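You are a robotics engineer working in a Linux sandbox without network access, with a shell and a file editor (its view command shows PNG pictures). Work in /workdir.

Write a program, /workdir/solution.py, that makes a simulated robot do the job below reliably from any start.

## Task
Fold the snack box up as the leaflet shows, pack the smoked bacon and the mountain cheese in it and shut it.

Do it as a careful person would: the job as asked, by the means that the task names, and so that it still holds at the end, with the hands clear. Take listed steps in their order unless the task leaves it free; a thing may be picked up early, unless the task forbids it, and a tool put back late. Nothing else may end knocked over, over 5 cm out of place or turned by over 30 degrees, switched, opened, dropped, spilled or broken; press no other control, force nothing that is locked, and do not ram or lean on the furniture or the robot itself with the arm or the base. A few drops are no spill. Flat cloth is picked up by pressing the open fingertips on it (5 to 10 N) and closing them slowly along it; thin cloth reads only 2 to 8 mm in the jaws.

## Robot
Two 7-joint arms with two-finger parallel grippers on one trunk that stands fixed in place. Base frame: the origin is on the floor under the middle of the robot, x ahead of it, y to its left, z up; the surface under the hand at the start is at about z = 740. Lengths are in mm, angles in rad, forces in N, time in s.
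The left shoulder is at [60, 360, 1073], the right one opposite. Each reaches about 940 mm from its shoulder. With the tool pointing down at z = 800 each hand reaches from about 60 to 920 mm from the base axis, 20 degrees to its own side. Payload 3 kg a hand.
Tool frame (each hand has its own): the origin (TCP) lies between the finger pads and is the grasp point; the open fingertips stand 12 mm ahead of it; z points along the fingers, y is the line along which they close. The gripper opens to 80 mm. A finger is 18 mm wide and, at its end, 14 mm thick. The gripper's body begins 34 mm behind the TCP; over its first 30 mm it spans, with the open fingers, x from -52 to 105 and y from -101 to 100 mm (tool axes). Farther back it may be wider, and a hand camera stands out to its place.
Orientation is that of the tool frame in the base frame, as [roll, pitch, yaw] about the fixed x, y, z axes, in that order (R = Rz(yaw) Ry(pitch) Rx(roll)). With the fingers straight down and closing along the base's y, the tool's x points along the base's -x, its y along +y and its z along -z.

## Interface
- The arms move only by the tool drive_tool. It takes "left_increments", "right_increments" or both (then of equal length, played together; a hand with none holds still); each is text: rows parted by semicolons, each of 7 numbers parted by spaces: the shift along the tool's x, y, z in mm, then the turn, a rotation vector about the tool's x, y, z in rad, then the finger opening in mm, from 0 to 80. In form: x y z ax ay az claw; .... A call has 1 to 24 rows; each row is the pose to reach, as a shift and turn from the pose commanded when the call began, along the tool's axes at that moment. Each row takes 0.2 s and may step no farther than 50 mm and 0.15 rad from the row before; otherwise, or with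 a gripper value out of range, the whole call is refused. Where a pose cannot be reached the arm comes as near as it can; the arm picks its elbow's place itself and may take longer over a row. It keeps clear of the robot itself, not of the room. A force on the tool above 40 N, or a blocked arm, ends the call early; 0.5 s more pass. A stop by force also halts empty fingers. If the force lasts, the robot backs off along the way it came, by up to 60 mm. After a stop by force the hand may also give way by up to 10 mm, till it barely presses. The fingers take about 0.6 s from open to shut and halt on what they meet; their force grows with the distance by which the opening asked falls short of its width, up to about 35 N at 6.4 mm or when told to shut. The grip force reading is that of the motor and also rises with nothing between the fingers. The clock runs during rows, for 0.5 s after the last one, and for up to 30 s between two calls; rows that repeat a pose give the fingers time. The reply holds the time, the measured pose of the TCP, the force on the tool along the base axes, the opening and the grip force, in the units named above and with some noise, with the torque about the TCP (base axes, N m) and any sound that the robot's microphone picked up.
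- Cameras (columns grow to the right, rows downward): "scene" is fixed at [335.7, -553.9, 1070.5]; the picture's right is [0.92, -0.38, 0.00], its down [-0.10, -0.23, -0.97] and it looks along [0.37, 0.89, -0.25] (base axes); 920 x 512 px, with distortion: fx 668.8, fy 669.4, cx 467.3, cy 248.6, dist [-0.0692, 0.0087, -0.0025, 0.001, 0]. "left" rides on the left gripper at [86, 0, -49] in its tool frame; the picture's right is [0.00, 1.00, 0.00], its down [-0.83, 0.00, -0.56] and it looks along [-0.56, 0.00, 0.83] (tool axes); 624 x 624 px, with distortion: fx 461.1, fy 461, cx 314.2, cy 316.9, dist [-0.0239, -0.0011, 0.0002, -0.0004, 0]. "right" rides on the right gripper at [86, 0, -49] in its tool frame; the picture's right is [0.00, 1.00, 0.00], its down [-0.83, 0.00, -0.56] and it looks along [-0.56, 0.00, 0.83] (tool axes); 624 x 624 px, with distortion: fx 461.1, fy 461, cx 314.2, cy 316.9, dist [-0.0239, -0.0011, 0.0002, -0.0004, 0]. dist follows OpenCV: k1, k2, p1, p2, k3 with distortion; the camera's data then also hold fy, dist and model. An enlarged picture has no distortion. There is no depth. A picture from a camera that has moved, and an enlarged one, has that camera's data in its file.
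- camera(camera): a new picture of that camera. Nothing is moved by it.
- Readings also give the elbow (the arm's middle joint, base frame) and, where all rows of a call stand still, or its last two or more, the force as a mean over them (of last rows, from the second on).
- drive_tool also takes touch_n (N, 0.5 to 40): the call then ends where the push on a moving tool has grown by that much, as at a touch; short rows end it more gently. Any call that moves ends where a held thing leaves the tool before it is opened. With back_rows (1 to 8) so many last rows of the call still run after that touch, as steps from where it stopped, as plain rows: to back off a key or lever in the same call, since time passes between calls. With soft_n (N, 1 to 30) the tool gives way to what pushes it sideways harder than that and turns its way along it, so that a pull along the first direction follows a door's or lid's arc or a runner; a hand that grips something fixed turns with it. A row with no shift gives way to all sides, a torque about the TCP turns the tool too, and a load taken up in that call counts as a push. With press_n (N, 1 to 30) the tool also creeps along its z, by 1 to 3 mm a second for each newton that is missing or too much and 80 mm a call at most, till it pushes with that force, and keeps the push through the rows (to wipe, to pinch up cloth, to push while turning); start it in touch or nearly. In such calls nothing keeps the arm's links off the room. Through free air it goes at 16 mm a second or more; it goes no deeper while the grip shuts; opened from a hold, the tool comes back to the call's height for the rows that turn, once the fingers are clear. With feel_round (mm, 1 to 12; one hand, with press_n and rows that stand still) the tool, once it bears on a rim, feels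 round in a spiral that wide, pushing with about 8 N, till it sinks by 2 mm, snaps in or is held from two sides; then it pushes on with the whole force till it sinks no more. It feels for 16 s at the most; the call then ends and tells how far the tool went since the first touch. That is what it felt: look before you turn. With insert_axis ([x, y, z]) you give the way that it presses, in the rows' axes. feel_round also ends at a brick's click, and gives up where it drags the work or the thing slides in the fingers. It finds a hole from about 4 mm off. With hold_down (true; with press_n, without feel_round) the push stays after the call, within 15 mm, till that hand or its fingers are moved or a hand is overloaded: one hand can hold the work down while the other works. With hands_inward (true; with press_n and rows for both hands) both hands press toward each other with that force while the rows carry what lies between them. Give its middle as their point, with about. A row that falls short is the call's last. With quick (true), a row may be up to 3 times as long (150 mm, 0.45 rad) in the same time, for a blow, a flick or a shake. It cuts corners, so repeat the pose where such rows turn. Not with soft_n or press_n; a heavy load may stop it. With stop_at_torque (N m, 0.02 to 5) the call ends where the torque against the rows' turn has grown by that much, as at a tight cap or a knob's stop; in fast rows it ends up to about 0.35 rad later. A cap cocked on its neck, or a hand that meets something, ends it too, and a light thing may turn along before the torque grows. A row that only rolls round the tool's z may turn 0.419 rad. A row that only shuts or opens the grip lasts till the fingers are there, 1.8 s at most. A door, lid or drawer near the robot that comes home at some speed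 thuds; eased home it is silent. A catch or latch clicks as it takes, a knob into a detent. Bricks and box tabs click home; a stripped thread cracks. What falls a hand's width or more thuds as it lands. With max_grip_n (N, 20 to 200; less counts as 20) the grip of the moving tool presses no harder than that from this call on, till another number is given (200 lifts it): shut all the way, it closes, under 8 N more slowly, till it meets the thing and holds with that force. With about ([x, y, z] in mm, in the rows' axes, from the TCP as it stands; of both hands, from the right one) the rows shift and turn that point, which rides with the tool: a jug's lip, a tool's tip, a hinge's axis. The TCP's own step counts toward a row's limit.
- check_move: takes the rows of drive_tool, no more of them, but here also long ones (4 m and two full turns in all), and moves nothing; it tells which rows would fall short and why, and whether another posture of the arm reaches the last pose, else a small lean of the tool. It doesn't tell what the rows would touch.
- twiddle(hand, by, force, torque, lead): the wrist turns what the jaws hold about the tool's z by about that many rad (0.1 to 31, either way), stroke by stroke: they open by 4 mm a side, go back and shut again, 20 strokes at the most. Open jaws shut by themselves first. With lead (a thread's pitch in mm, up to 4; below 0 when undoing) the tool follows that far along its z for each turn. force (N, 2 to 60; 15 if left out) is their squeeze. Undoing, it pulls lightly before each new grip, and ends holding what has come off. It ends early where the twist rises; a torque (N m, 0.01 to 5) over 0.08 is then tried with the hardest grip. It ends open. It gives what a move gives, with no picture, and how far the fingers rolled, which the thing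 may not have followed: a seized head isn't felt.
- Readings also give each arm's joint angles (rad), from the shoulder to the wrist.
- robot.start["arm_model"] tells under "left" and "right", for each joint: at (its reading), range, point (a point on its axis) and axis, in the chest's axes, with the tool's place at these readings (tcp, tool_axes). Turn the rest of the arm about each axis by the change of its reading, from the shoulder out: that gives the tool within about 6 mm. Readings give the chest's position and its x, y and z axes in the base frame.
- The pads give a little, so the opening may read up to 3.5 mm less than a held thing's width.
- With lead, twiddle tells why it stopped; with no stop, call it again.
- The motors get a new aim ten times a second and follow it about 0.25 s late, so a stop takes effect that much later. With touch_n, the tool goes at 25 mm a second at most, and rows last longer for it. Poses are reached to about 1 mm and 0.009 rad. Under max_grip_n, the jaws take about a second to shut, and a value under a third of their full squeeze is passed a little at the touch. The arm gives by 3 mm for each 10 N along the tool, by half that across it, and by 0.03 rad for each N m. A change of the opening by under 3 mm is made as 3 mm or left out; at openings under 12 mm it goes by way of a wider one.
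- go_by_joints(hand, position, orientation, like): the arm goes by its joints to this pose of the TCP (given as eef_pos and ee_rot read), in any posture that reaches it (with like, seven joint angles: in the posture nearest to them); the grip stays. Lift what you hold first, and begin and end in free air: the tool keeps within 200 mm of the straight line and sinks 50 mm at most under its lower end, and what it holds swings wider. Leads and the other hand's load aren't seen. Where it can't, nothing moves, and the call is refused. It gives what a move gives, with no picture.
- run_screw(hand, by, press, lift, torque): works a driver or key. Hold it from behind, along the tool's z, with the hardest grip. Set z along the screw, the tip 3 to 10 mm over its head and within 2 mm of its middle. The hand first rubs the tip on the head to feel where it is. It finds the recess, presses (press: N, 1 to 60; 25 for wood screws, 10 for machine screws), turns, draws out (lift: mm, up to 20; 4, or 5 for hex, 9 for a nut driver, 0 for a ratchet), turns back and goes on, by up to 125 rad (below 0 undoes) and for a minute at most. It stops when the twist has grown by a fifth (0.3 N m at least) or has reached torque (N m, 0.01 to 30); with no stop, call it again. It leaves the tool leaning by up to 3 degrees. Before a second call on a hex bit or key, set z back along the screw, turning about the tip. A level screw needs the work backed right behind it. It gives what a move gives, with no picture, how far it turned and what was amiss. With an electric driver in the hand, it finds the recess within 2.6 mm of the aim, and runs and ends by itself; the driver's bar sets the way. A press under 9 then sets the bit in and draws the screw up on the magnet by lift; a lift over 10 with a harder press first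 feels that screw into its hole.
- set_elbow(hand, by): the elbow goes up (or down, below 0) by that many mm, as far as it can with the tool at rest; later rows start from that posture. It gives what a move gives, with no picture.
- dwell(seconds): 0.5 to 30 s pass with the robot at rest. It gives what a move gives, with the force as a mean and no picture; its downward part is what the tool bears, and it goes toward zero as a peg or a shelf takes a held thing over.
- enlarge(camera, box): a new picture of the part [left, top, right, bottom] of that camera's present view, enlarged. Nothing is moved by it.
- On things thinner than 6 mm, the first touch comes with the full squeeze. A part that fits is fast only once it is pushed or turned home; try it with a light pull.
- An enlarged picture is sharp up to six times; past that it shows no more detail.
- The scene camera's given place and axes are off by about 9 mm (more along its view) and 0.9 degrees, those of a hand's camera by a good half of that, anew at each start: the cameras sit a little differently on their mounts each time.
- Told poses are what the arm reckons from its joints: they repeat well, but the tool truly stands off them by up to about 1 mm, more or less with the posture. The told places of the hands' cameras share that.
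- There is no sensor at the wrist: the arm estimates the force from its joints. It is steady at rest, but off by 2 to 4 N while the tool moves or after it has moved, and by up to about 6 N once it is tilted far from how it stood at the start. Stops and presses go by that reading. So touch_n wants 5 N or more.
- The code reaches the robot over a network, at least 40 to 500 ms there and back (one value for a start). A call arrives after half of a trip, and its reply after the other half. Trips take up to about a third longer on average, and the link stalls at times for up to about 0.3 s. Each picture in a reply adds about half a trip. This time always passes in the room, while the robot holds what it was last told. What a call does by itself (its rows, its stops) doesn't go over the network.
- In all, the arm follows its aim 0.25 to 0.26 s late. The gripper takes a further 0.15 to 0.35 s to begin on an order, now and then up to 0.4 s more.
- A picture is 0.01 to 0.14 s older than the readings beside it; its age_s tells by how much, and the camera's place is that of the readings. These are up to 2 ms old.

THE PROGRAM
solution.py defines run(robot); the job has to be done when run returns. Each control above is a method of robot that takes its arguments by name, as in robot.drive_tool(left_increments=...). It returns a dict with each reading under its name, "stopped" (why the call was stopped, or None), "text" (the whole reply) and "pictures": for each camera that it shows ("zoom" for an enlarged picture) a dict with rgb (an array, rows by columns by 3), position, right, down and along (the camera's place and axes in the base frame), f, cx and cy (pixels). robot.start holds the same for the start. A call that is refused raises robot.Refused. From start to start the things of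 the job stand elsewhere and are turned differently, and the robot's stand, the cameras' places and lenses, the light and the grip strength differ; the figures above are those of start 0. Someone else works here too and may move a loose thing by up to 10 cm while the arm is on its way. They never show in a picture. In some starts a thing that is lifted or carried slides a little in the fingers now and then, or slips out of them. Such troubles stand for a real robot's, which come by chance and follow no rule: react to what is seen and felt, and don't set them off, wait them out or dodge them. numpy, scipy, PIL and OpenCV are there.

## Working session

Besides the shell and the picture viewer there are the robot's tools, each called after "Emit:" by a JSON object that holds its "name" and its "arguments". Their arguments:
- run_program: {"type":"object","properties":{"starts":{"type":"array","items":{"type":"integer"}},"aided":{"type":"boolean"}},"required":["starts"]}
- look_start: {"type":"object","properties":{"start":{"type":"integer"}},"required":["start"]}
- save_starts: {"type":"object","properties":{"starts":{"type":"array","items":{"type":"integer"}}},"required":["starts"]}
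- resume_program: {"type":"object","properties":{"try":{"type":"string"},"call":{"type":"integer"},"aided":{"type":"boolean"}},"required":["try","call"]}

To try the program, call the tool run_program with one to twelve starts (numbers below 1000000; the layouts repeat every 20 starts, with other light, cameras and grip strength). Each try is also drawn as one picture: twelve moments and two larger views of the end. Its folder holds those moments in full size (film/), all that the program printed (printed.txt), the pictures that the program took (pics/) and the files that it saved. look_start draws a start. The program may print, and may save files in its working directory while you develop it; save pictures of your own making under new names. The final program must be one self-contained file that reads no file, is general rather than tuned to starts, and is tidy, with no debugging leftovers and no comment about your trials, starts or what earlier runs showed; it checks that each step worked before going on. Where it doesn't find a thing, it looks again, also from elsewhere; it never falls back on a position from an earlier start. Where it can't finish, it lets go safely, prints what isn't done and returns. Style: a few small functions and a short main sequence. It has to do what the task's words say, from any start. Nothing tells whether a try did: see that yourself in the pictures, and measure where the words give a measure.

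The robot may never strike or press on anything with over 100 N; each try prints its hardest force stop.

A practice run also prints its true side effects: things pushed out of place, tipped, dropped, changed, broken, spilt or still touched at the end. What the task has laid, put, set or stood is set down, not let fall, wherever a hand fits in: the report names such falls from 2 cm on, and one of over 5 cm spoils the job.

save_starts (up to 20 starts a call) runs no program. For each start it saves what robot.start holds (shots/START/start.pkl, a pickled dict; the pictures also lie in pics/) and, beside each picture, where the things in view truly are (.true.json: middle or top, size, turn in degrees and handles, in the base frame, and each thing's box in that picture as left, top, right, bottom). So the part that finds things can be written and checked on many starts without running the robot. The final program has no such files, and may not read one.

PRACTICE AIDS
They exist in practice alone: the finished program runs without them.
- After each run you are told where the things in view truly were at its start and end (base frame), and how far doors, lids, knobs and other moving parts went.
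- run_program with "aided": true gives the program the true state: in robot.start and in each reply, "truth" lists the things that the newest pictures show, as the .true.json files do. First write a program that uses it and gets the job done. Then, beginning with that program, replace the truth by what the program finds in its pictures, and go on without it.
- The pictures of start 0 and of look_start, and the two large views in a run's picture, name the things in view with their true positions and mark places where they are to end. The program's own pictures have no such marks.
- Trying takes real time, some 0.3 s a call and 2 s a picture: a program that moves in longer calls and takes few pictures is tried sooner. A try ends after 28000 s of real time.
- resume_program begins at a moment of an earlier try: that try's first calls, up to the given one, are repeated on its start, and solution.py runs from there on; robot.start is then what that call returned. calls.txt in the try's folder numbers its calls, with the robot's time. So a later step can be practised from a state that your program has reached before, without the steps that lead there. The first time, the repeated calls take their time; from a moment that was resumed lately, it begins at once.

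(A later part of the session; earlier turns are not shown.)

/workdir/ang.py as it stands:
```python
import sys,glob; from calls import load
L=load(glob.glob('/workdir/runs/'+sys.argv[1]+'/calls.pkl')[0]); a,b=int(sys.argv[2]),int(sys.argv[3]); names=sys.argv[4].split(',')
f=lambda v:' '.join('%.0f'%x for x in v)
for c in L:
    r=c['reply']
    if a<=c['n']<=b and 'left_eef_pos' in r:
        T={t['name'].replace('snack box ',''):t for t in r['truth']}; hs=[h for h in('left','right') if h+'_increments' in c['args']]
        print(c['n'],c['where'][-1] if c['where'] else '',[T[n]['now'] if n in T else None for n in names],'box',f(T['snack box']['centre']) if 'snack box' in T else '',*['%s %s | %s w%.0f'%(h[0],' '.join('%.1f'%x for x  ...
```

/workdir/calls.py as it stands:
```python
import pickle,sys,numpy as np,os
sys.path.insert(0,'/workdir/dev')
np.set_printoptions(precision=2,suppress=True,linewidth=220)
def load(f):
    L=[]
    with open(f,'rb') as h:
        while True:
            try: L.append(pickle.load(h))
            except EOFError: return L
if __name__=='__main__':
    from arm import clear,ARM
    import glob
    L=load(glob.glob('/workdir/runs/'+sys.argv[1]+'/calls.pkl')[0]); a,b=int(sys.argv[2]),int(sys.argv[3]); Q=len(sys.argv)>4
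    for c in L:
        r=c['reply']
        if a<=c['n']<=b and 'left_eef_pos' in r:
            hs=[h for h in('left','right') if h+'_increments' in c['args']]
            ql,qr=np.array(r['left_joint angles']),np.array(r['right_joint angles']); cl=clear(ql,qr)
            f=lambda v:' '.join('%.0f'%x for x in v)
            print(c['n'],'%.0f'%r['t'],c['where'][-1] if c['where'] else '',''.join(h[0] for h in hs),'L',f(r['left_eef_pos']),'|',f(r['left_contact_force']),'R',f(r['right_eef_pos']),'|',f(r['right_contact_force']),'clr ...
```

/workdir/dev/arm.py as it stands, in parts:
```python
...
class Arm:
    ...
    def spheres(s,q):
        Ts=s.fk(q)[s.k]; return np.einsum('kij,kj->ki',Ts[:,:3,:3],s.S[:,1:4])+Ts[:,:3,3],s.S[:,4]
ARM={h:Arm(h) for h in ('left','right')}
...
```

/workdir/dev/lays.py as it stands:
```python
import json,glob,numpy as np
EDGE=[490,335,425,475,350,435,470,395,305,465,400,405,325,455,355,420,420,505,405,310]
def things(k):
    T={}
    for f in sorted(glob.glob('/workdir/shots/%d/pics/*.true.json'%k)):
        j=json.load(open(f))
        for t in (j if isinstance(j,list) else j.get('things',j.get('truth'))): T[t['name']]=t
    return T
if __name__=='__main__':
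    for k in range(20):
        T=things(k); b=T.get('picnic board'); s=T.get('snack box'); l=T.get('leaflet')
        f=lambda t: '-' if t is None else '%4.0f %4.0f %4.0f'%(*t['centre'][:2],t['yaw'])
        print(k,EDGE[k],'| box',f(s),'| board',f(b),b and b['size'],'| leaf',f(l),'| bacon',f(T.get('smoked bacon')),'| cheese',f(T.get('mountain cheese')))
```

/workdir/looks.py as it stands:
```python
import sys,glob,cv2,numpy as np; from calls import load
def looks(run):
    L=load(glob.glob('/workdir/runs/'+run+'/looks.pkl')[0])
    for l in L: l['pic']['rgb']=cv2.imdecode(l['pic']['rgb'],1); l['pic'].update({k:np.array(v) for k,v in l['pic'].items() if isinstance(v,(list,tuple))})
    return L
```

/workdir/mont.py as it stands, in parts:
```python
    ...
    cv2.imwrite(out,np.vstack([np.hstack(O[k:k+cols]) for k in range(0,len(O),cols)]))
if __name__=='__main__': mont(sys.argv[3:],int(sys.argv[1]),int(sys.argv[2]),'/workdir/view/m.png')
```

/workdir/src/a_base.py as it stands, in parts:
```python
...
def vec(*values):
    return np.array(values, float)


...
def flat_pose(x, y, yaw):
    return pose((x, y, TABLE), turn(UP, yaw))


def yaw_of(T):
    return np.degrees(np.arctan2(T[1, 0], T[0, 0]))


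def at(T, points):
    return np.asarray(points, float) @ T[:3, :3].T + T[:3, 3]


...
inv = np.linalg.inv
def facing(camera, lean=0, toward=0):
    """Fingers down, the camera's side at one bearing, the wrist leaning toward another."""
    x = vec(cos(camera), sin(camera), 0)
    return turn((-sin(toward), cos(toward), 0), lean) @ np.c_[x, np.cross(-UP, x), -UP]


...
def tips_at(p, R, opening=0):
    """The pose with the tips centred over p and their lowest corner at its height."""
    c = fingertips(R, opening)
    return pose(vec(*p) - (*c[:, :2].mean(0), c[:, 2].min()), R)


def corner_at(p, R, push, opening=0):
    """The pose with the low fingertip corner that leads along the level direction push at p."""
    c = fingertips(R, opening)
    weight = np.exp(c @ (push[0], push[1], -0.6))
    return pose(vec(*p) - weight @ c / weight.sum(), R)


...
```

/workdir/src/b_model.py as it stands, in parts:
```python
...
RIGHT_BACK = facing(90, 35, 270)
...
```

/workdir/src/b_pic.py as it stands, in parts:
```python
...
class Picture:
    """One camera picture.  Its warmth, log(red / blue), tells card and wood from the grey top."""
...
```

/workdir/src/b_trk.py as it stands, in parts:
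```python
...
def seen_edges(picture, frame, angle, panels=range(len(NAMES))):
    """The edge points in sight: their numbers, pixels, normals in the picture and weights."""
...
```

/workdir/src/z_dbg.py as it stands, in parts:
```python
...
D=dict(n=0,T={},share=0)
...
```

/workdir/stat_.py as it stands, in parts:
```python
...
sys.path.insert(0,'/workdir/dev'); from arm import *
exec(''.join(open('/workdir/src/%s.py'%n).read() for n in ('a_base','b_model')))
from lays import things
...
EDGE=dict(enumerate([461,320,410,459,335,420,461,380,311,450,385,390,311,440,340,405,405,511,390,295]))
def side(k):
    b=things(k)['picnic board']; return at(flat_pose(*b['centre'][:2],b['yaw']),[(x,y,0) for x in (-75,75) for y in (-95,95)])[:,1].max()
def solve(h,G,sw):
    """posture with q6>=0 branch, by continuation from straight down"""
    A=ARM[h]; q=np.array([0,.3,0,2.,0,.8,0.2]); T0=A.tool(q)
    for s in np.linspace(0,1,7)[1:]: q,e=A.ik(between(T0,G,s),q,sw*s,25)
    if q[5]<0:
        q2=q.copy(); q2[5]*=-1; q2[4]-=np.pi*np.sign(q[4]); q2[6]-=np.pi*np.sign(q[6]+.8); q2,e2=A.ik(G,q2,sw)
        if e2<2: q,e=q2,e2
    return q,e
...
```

View /workdir/view/scenes0.png

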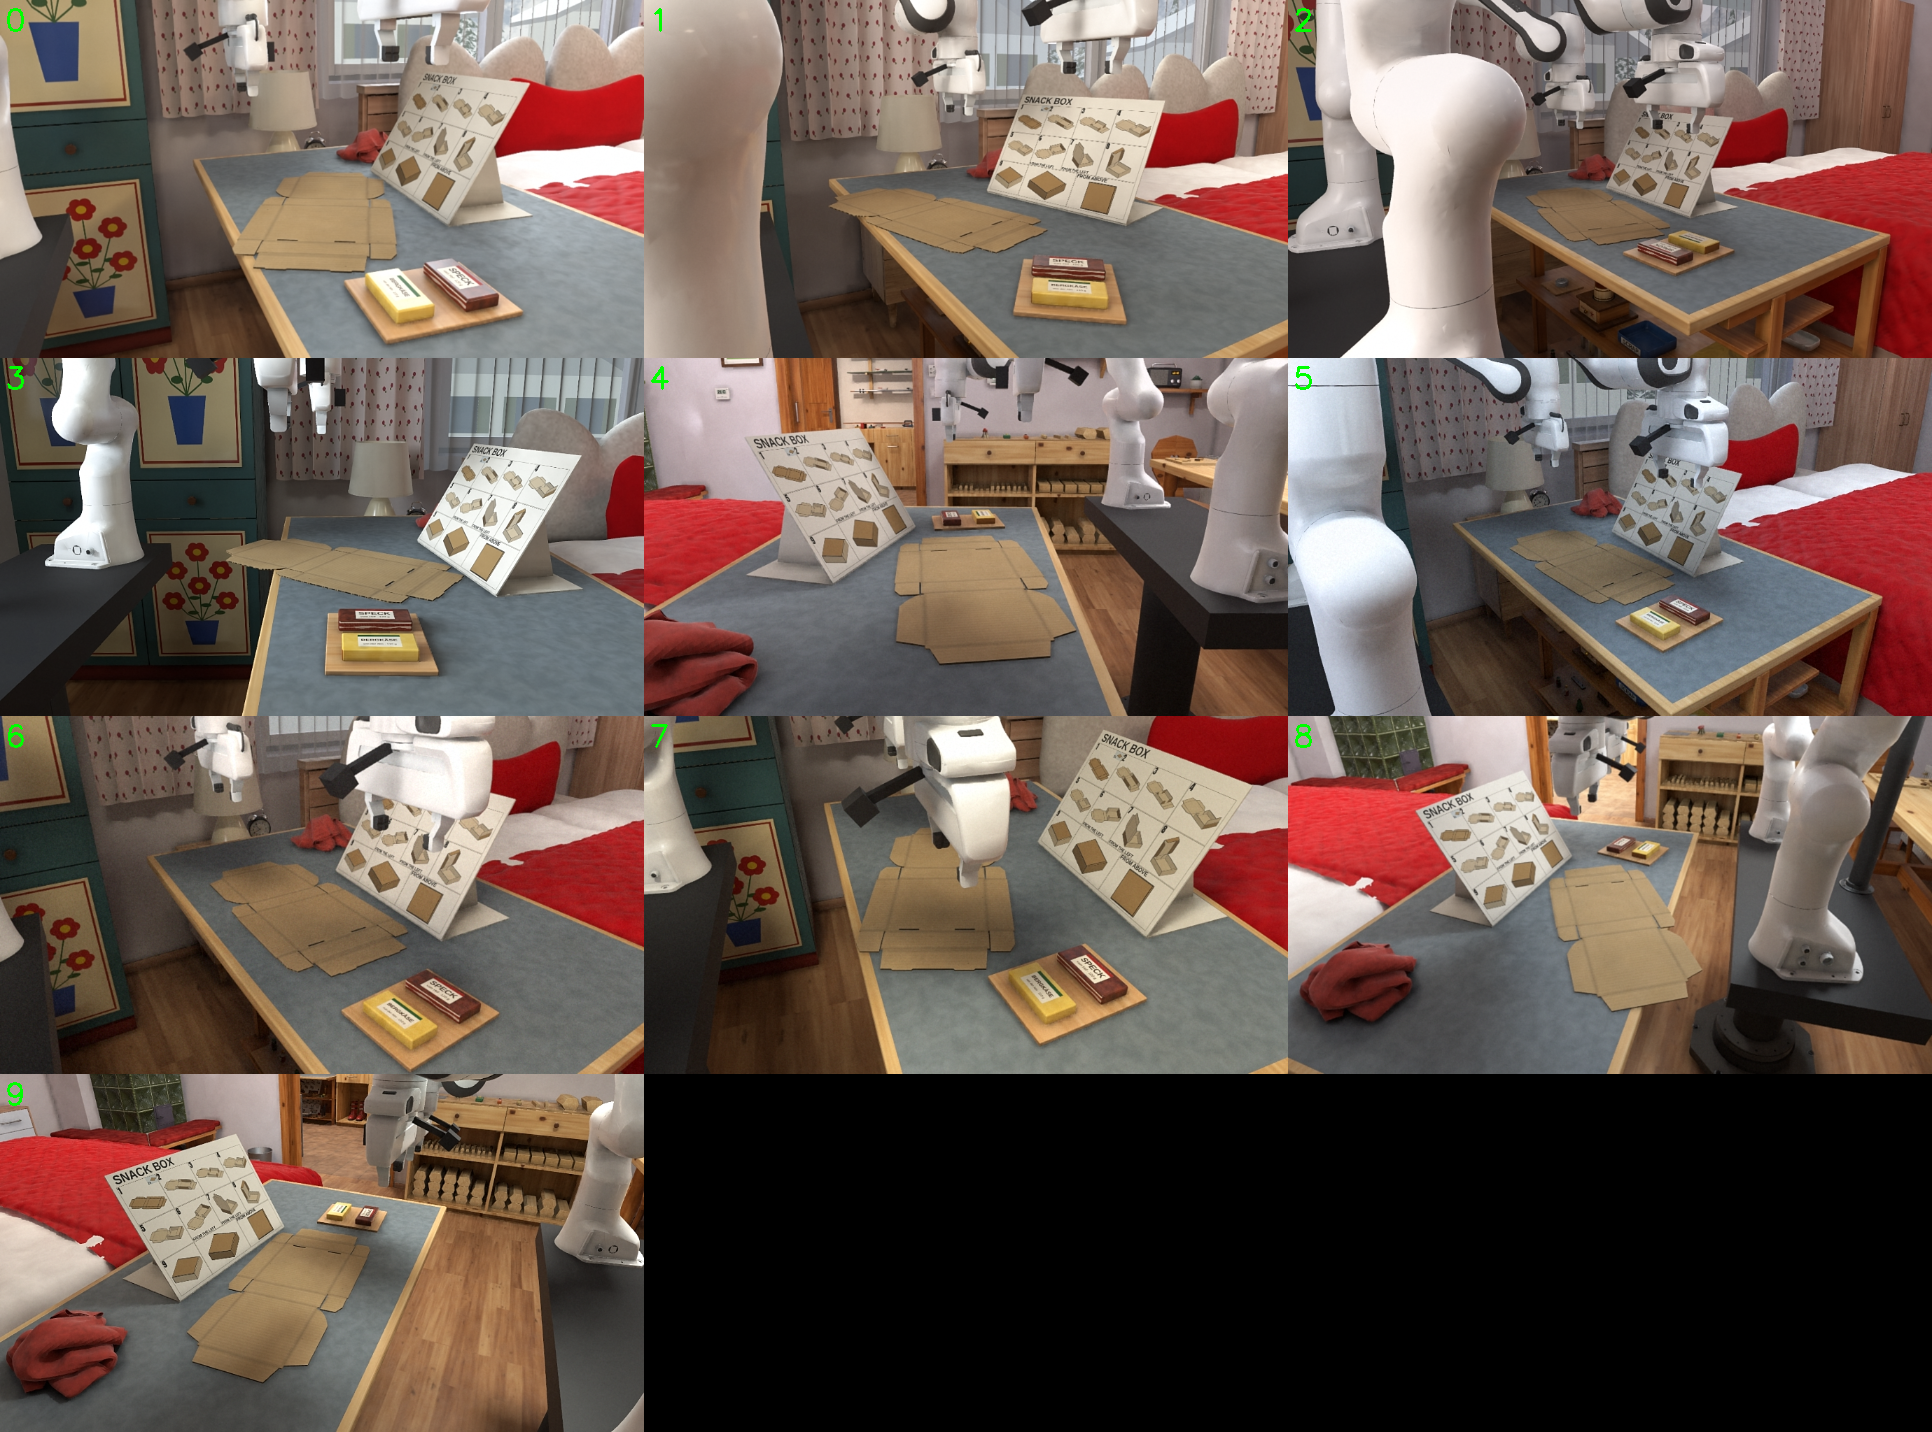

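```bash
cd /workdir; cat > /tmp/e2.py <<'E'
import sys; sys.path.insert(0,'/workdir')
from stat_ import *
import arm
def clear2(ql,qr):
    a,ra=ARM['left'].spheres(ql); b,rb=ARM['right'].spheres(qr); D=np.linalg.norm(a[:,None]-b[None],axis=2)-ra[:,None]-rb[None]
    hh=(ARM['left'].k==7)[:,None]&(ARM['right'].k==7)[None]
    return D[~hh].min(),D[hh].min()
def Lp(su,v,R,r,z,h=91.5): return corner_at(vec(su*(h+r),v,z),R,(-su,0))
def show(tag,xf,yf,Ls,TR,SL=(-8,8)):
    out=[]; hh=99
    for k in (0,3,6,17,5,10,8,12,19):
        F=flat_pose(xf(EDGE[k]),yf(side(k)),0); R=solve('right',F@TR,-12); L=[solve('left',F@TL,s) for TL in Ls for s in SL]
        c=np.array([clear2(l[0],R[0]) for l in L]); hh=min(hh,c[:,1].min()) if k==6 else hh
        out.append('%d:%3.0f q%.1f/%.1f%s'%(k,c[:,0].min(),min(l[0][5] for l in L),R[0][5],'E' if max(x[1] for x in L+[R])>3 else ''))
    print('%-20s hh%3.0f'%(tag,hh),'|'.join(out))
far=lambda e:e+112
near=lambda e:e+112 if e>366 else max(490,e+172)
y0=lambda s:s+258; y1=lambda s:max(s+258,200)
if __name__=='__main__':
  for lean in (25,35):
    LB=facing(270,lean,90)
    for yn,yf in (('y0',y0),('y1',y1)):
      show('far %d %s'%(lean,yn),far,yf,[Lp(1,25,LB,53,0),Lp(1,25,LB,-35,13)],tips_at((-55,-25,3),RIGHT_BACK,80))
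      for b in (90,120): show('pre %d %s b%d'%(lean,yn,b),near,yf,[Lp(-1,25,LB,53,0),Lp(-1,25,LB,25,30)],tips_at((-16,-25,3),facing(b,35,b+180),80))
      show('fin %d %s'%(lean,yn),near,yf,[Lp(-1,72,LB,53,0),Lp(-1,72,LB,-35,13)],tips_at((-10,-56,3),facing(180,10,0),80))
      show('nearfirst %d %s'%(lean,yn),near,yf,[Lp(-1,25,LB,53,0),Lp(-1,25,LB,-35,13)],tips_at((55,-25,3),RIGHT_BACK,80))
E
time python /tmp/e2.py
```

```text
far 25 y0            hh 20 0: 67 q0.6/0.3|3: 67 q0.5/0.3|6: 20 q0.5/0.3|17: 54 q0.6/0.3|5: -8 q0.4/0.3|10: 60 q0.4/0.2|8: 74 q0.4/0.1|12:-17 q0.3/0.2|19: 31 q0.3/0.1
pre 25 y0 b90        hh  7 0: -5 q0.3/0.3|3: -9 q0.3/0.3|6: -7 q0.2/0.3|17:-14 q0.3/0.4|5:  6 q0.2/0.3|10:-22 q0.3/0.2|8:  6 q0.3/0.2|12:  3 q0.2/0.3|19:-22 q0.3/0.2
pre 25 y0 b120       hh  0 0: 14 q0.3/0.8|3: 12 q0.3/0.8|6: 20 q0.2/0.7|17: 20 q0.3/0.8|5: 21 q0.2/0.6|10:  1 q0.3/0.6|8: 13 q0.3/0.6|12: 10 q0.2/0.5|19:  1 q0.3/0.6
fin 25 y0            hh 18 0: 17 q0.3/1.2|3: 16 q0.3/1.1|6:  1 q0.3/0.8|17: -1 q0.3/1.0|5:  3 q0.2/0.7|10: 32 q0.3/0.9|8: 31 q0.3/1.0|12: 14 q0.2/0.6|19: 32 q0.3/0.8
nearfirst 25 y0      hh 20 0:  8 q0.3/0.5|3:  3 q0.3/0.5|6: -7 q0.2/0.4|17: -5 q0.3/0.5|5:  7 q0.2/0.4|10:-17 q0.3/0.3|8:  8 q0.3/0.3|12:  5 q0.2/0.3|19:-17 q0.3/0.3
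far 25 y1            hh 20 0: 67 q0.6/0.3|3: 67 q0.5/0.3|6: 64 q0.5/0.3|17: 67 q0.6/0.3|5: 54 q0.4/0.2|10: 60 q0.4/0.2|8: 74 q0.4/0.1|12: 22 q0.3/0.1|19: 31 q0.3/0.1
pre 25 y1 b90        hh  7 0: -5 q0.3/0.3|3: -9 q0.3/0.3|6:-19 q0.3/0.3|17:-14 q0.3/0.4|5:-22 q0.3/0.3|10:-22 q0.3/0.2|8:  6 q0.3/0.2|12:-25 q0.3/0.2|19:-22 q0.3/0.2
pre 25 y1 b120       hh  0 0: 14 q0.3/0.8|3: 12 q0.3/0.8|6: 10 q0.3/0.7|17: 18 q0.3/0.9|5:  4 q0.3/0.6|10:  1 q0.3/0.6|8: 13 q0.3/0.6|12: -1 q0.3/0.6|19:  1 q0.3/0.6
fin 25 y1            hh 18 0: 17 q0.3/1.2|3: 16 q0.3/1.1|6: 11 q0.3/1.0|17:  2 q0.3/1.1|5: 21 q0.3/0.9|10: 32 q0.3/0.9|8: 31 q0.3/1.0|12: 32 q0.3/0.8|19: 32 q0.3/0.8
nearfirst 25 y1      hh 20 0:  8 q0.3/0.5|3:  3 q0.3/0.5|6:-11 q0.3/0.4|17: -2 q0.3/0.6|5:-17 q0.3/0.4|10:-17 q0.3/0.3|8:  8 q0.3/0.3|12:-23 q0.3/0.3|19:-17 q0.3/0.3
far 35 y0            hh 30 0: 81 q0.7/0.3|3: 81 q0.7/0.3|6: 66 q0.6/0.3|17: 80 q0.7/0.3|5: 42 q0.5/0.3|10: 84 q0.6/0.2|8: 89 q0.6/0.1|12: 38 q0.4/0.2|19: 63 q0.5/0.1
pre 35 y0 b90        hh 17 0: 42 q0.5/0.3|3: 39 q0.5/0.3|6: 15 q0.4/0.3|17: 23 q0.5/0.4|5: 20 q0.4/0.3|10: 23 q0.5/0.2|8: 42 q0.5/0.2|12: 23 q0.4/0.3|19: 24 q0.5/0.2
pre 35 y0 b120       hh 12 0: 54 q0.5/0.8|3: 51 q0.5/0.8|6: 37 q0.4/0.7|17: 44 q0.5/0.8|5: 31 q0.4/0.6|10: 41 q0.5/0.6|8: 55 q0.5/0.6|12: 26 q0.4/0.5|19: 41 q0.5/0.6
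fin 35 y0            hh 29 0: 57 q0.5/1.2|3: 57 q0.5/1.1|6: 51 q0.4/0.8|17: 46 q0.5/1.0|5: 52 q0.4/0.7|10: 57 q0.5/0.9|8: 57 q0.5/1.0|12: 57 q0.4/0.6|19: 57 q0.5/0.8
nearfirst 35 y0      hh 30 0: 50 q0.5/0.5|3: 45 q0.5/0.5|6: 19 q0.4/0.4|17: 30 q0.5/0.5|5: 19 q0.4/0.4|10: 29 q0.5/0.3|8: 55 q0.5/0.3|12: 17 q0.4/0.3|19: 30 q0.5/0.3
far 35 y1            hh 30 0: 81 q0.7/0.3|3: 81 q0.7/0.3|6: 81 q0.6/0.3|17: 80 q0.7/0.3|5: 82 q0.6/0.2|10: 84 q0.6/0.2|8: 89 q0.6/0.1|12: 57 q0.5/0.1|19: 63 q0.5/0.1
pre 35 y1 b90        hh 17 0: 42 q0.5/0.3|3: 39 q0.5/0.3|6: 24 q0.5/0.3|17: 29 q0.5/0.4|5: 20 q0.5/0.3|10: 23 q0.5/0.2|8: 42 q0.5/0.2|12: 16 q0.5/0.2|19: 24 q0.5/0.2
pre 35 y1 b120       hh 12 0: 54 q0.5/0.8|3: 51 q0.5/0.8|6: 42 q0.5/0.7|17: 48 q0.5/0.9|5: 39 q0.5/0.6|10: 41 q0.5/0.6|8: 55 q0.5/0.6|12: 36 q0.5/0.6|19: 41 q0.5/0.6
fin 35 y1            hh 29 0: 57 q0.5/1.2|3: 57 q0.5/1.1|6: 57 q0.5/1.0|17: 50 q0.5/1.1|5: 57 q0.5/0.9|10: 57 q0.5/0.9|8: 57 q0.5/1.0|12: 57 q0.5/0.8|19: 57 q0.5/0.8
nearfirst 35 y1      hh 30 0: 50 q0.5/0.5|3: 45 q0.5/0.5|6: 31 q0.5/0.4|17: 39 q0.5/0.6|5: 26 q0.5/0.4|10: 29 q0.5/0.3|8: 55 q0.5/0.3|12: 22 q0.5/0.3|19: 30 q0.5/0.3
real	0m18.337s
user	0m18.461s
sys	0m0.032s
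```

```bash
cd /workdir; python calls.py 060_start0 200 224 | cut -c1-120; python ang.py 060_start0 200 224 'front wall,wall top,inner wall' 2>&1 | cut -c1-150 | tail -22;  python calls.py 060_start3 172 186 | cut -c1-120
```

```text
201 452 catch_edge r L 593 394 756 | -1 0 15 R 558 44 762 | 0 -1 1 clr 132(5,7)
202 453 catch_edge r L 593 394 756 | -1 0 15 R 558 43 756 | -1 1 1 clr 135(5,7)
203 455 catch_edge r L 593 394 756 | -1 0 15 R 558 44 752 | -0 -1 4 clr 137(5,7)
204 458 catch_edge r L 593 395 756 | -0 2 15 R 560 53 753 | -2 -9 1 clr 131(5,7)
205 459 catch_edge r L 593 395 756 | 0 3 14 R 560 53 753 | -2 -10 4 clr 132(5,7)
206 463 raise_front r L 593 395 756 | 1 3 14 R 562 73 809 | 0 -6 3 clr 85(5,7)
207 465 raise_front r L 593 395 756 | -0 3 16 R 558 43 757 | 0 0 1 clr 138(5,7)
208 471 raise_front r L 593 395 756 | 1 4 15 R 567 131 828 | 0 -2 4 clr 54(5,7)
209 473 raise_front r L 593 395 756 | 1 4 14 R 572 184 816 | -0 -0 7 clr 14(5,7)
210 476 raise_front r L 593 395 756 | 1 4 14 R 562 74 813 | 1 1 1 clr 91(5,7)
211 479 roll_front r L 593 395 756 | 1 4 14 R 559 53 805 | 0 1 0 clr 111(5,7)
212 484 roll_front r L 593 395 756 | 1 4 15 R 570 159 803 | -2 -3 1 clr 41(5,7)
213 485 roll_front r L 593 395 756 | 1 4 14 R 572 172 802 | 0 -6 7 clr 33(5,7)
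214 486 roll_front r L 593 395 756 | 2 4 14 R 573 174 798 | -2 -9 14 clr 34(5,7)
215 488 roll_front r L 593 395 756 | 2 4 13 R 573 175 794 | -3 -9 22 clr 35(5,7)
216 489 roll_front r L 593 395 756 | 1 4 15 R 570 176 780 | -0 0 4 clr 38(5,7)
217 490 roll_front r L 593 395 756 | 1 3 14 R 571 176 779 | -1 1 5 clr 32(7,7)
218 492 roll_front r L 593 395 756 | 1 3 14 R 571 177 768 | 0 1 3 clr 18(7,7)
219 493 roll_front r L 593 395 756 | 1 -0 1 R 570 174 766 | -0 -1 1 clr 17(7,7)
220 495 release lr L 593 394 853 | 1 -1 0 R 571 175 852 | -0 0 -1 clr 16(7,7)
221 498 park l L 620 681 884 | -0 -1 -1 R 571 175 852 | 0 1 0 clr 251(4,5)
222 500 park r L 620 682 884 | -0 -0 0 R 554 3 882 | -0 1 -0 clr 335(2,5)
223 504 view l L 528 317 1035 | -0 -1 1 R 554 3 882 | 1 0 0 clr 152(7,7)
202 catch_edge [0.0, -0.0, 0.0] box 578 261 741 r 557.5 43.4 755.8 | -1 1 1 w0
203 catch_edge [0.0, -0.0, 0.0] box 578 261 741 r 558.3 43.5 752.3 | -0 -1 4 w0
204 catch_edge [0.0, -0.0, 0.0] box 579 262 741 r 560.0 52.7 753.2 | -2 -9 1 w0
205 catch_edge [0.0, -0.0, 0.0] box 579 262 741 r 560.2 53.0 753.2 | -2 -10 4 w0
206 raise_front [20.2, 16.7, 13.9] box 579 262 741 r 562.1 73.4 809.4 | 0 -6 3 w0
207 raise_front [3.9, 2.4, 0.3] box 579 262 741 r 558.5 43.1 756.7 | 0 0 1 w0
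208 raise_front [49.1, 47.8, 12.6] box 579 263 741 r 567.1 130.8 828.1 | 0 -2 4 w0
209 raise_front [83.5, 59.9, 12.0] box 579 263 741 r 571.8 184.2 816.5 | -0 -0 7 w0
210 raise_front [39.3, 29.0, 1.5] box 579 263 741 r 561.8 74.5 812.7 | 1 1 1 w0
211 roll_front [39.2, 29.0, 1.4] box 579 263 741 r 559.1 53.1 805.3 | 0 1 0 w52
212 roll_front [92.1, 52.5, 8.2] box 579 263 741 r 569.8 159.4 803.2 | -2 -3 1 w52
213 roll_front [92.4, 58.7, 12.8] box 579 263 741 r 572.5 172.0 802.0 | 0 -6 7 w46
214 roll_front [92.4, 54.5, 27.7] box 579 263 741 r 572.8 173.6 797.8 | -2 -9 14 w46
215 roll_front [92.0, 51.8, 39.4] box 579 263 741 r 573.0 174.9 794.5 | -3 -9 22 w44
216 roll_front [90.0, 78.4, 46.5] box 579 263 741 r 570.5 176.5 780.2 | -0 0 4 w37
217 roll_front [87.4, 86.7, 50.4] box 579 262 741 r 571.1 175.9 779.2 | -1 1 5 w30
218 roll_front [88.5, 96.5, 56.7] box 579 262 741 r 570.7 176.7 767.5 | 0 1 3 w28
219 roll_front [88.7, 96.5, 62.5] box 579 261 742 r 570.5 174.4 766.2 | -0 -1 1 w23
220 release [88.7, 96.3, 61.3] box 580 257 807 l 593.2 394.3 853.0 | 1 -1 0 w80 r 571.1 174.8 852.0 | -0 0 -1 w22
221 park [88.7, 96.3, 61.3] box 580 257 806 l 620.1 681.4 883.5 | -0 -1 -1 w80
222 park [88.7, 96.3, 60.8] box 563 82 829 r 554.2 3.4 881.9 | -0 1 -0 w22
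223 view [88.6, 96.3, 60.5] box 563 82 829 l 528.4 316.6 1035.1 | -0 -1 1 w80
172 388 raise_front r L 579 381 756 | 0 3 16 R 578 173 816 | -1 -1 4 clr 54(7,7)
173 391 raise_front r L 579 381 756 | -0 4 17 R 578 62 811 | -1 3 1 clr 128(7,7)
174 393 roll_front r L 579 381 756 | 0 3 16 R 578 40 804 | -0 1 0 clr 146(7,7)
175 398 roll_front r L 579 381 756 | 0 3 16 R 578 148 802 | -1 -3 3 clr 70(7,7)
176 400 roll_front r L 579 381 756 | 0 3 16 R 580 160 802 | -2 -6 6 clr 59(7,7)
177 401 roll_front r L 579 381 756 | 1 4 15 R 580 161 797 | -3 -7 11 clr 57(7,7)
178 402 roll_front r L 579 381 756 | 1 4 15 R 580 163 792 | -4 -6 18 clr 55(7,7)
179 403 roll_front r L 579 381 756 | 1 3 16 R 578 165 780 | -2 2 3 clr 39(7,7)
180 404 roll_front r L 579 381 756 | 0 3 16 R 578 163 778 | -1 0 4 clr 27(7,7)
181 406 roll_front r L 579 381 756 | 0 3 16 R 579 165 769 | -0 1 7 clr 14(7,7)
182 407 roll_front r L 579 381 756 | 0 2 15 R 578 162 766 | -1 3 5 clr 15(7,7)
183 408 lock_front r L 579 380 756 | 0 1 15 R 578 160 766 | 0 8 4 clr 16(7,7)
184 411 lock_front r L 579 379 756 | 1 -0 15 R 578 158 766 | -3 1 6 clr 18(7,7)
185 414 lock_front r L 579 379 756 | 2 1 14 R 579 157 764 | -6 -4 18 clr 17(7,7)
186 416 lock_front r L 579 380 756 | 2 1 14 R 580 156 760 | -5 -7 19 clr 19(7,7)
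```

```bash
cd /workdir; cat > ev.py <<'E'
import sys,time; sys.path.insert(0,'/workdir')
from looks import *
exec(''.join(open('/workdir/src/%s.py'%n).read() for n in ('a_base','b_model','b_pic','b_trk','b_eyes')))
np.set_printoptions(precision=1,suppress=True,linewidth=200)
ab=lambda n:''.join(w[0] for w in n.split())+('g' if 'wing' in n else '')
def err(F,G,q=(0,0,0)): return np.r_[(at(F,q)-at(G,q))[:2],yaw_of(inv(G)@F)]
def pic(l): return Picture(l['hand'],l['pic'],l['mounts'])
def draw(P,F,A,W=624,tag=''):
    im=P.data['rgb'][...,::-1].copy()
    if F is not None:
        c,px,n,w=seen_edges(P,F,A)
        for p,k in zip(px,w): cv2.circle(im,tuple(np.int32(p*16)),18,(0,255,0) if k>.5 else (255,0,255),-1,cv2.LINE_AA,4)
    im=cv2.resize(im,(W,W),interpolation=cv2.INTER_AREA); cv2.putText(im,str(tag),(3,20),0,.6,(0,255,255),2); return im
def sheet(ims,cols,f='/workdir/view/m.png'):
    ims=list(ims)
    while len(ims)%cols: ims.append(ims[0]*0)
    cv2.imwrite(f,np.vstack([np.hstack(ims[i:i+cols]) for i in range(0,len(ims),cols)]))
E
cat > /tmp/v1.py <<'E'
import sys; sys.path.insert(0,'/workdir')
from ev import *
ims=[]
for r,i in (('060_start3',48),('060_start3',55),('060_start6',54)):
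    l=looks(r)[i]; P=pic(l); ims.append(draw(P,l['frame'],l['angle'],560,'%s %d'%(r,i)))
sheet(ims,3)
E
python /tmp/v1.py
```

```text
(no output)
```

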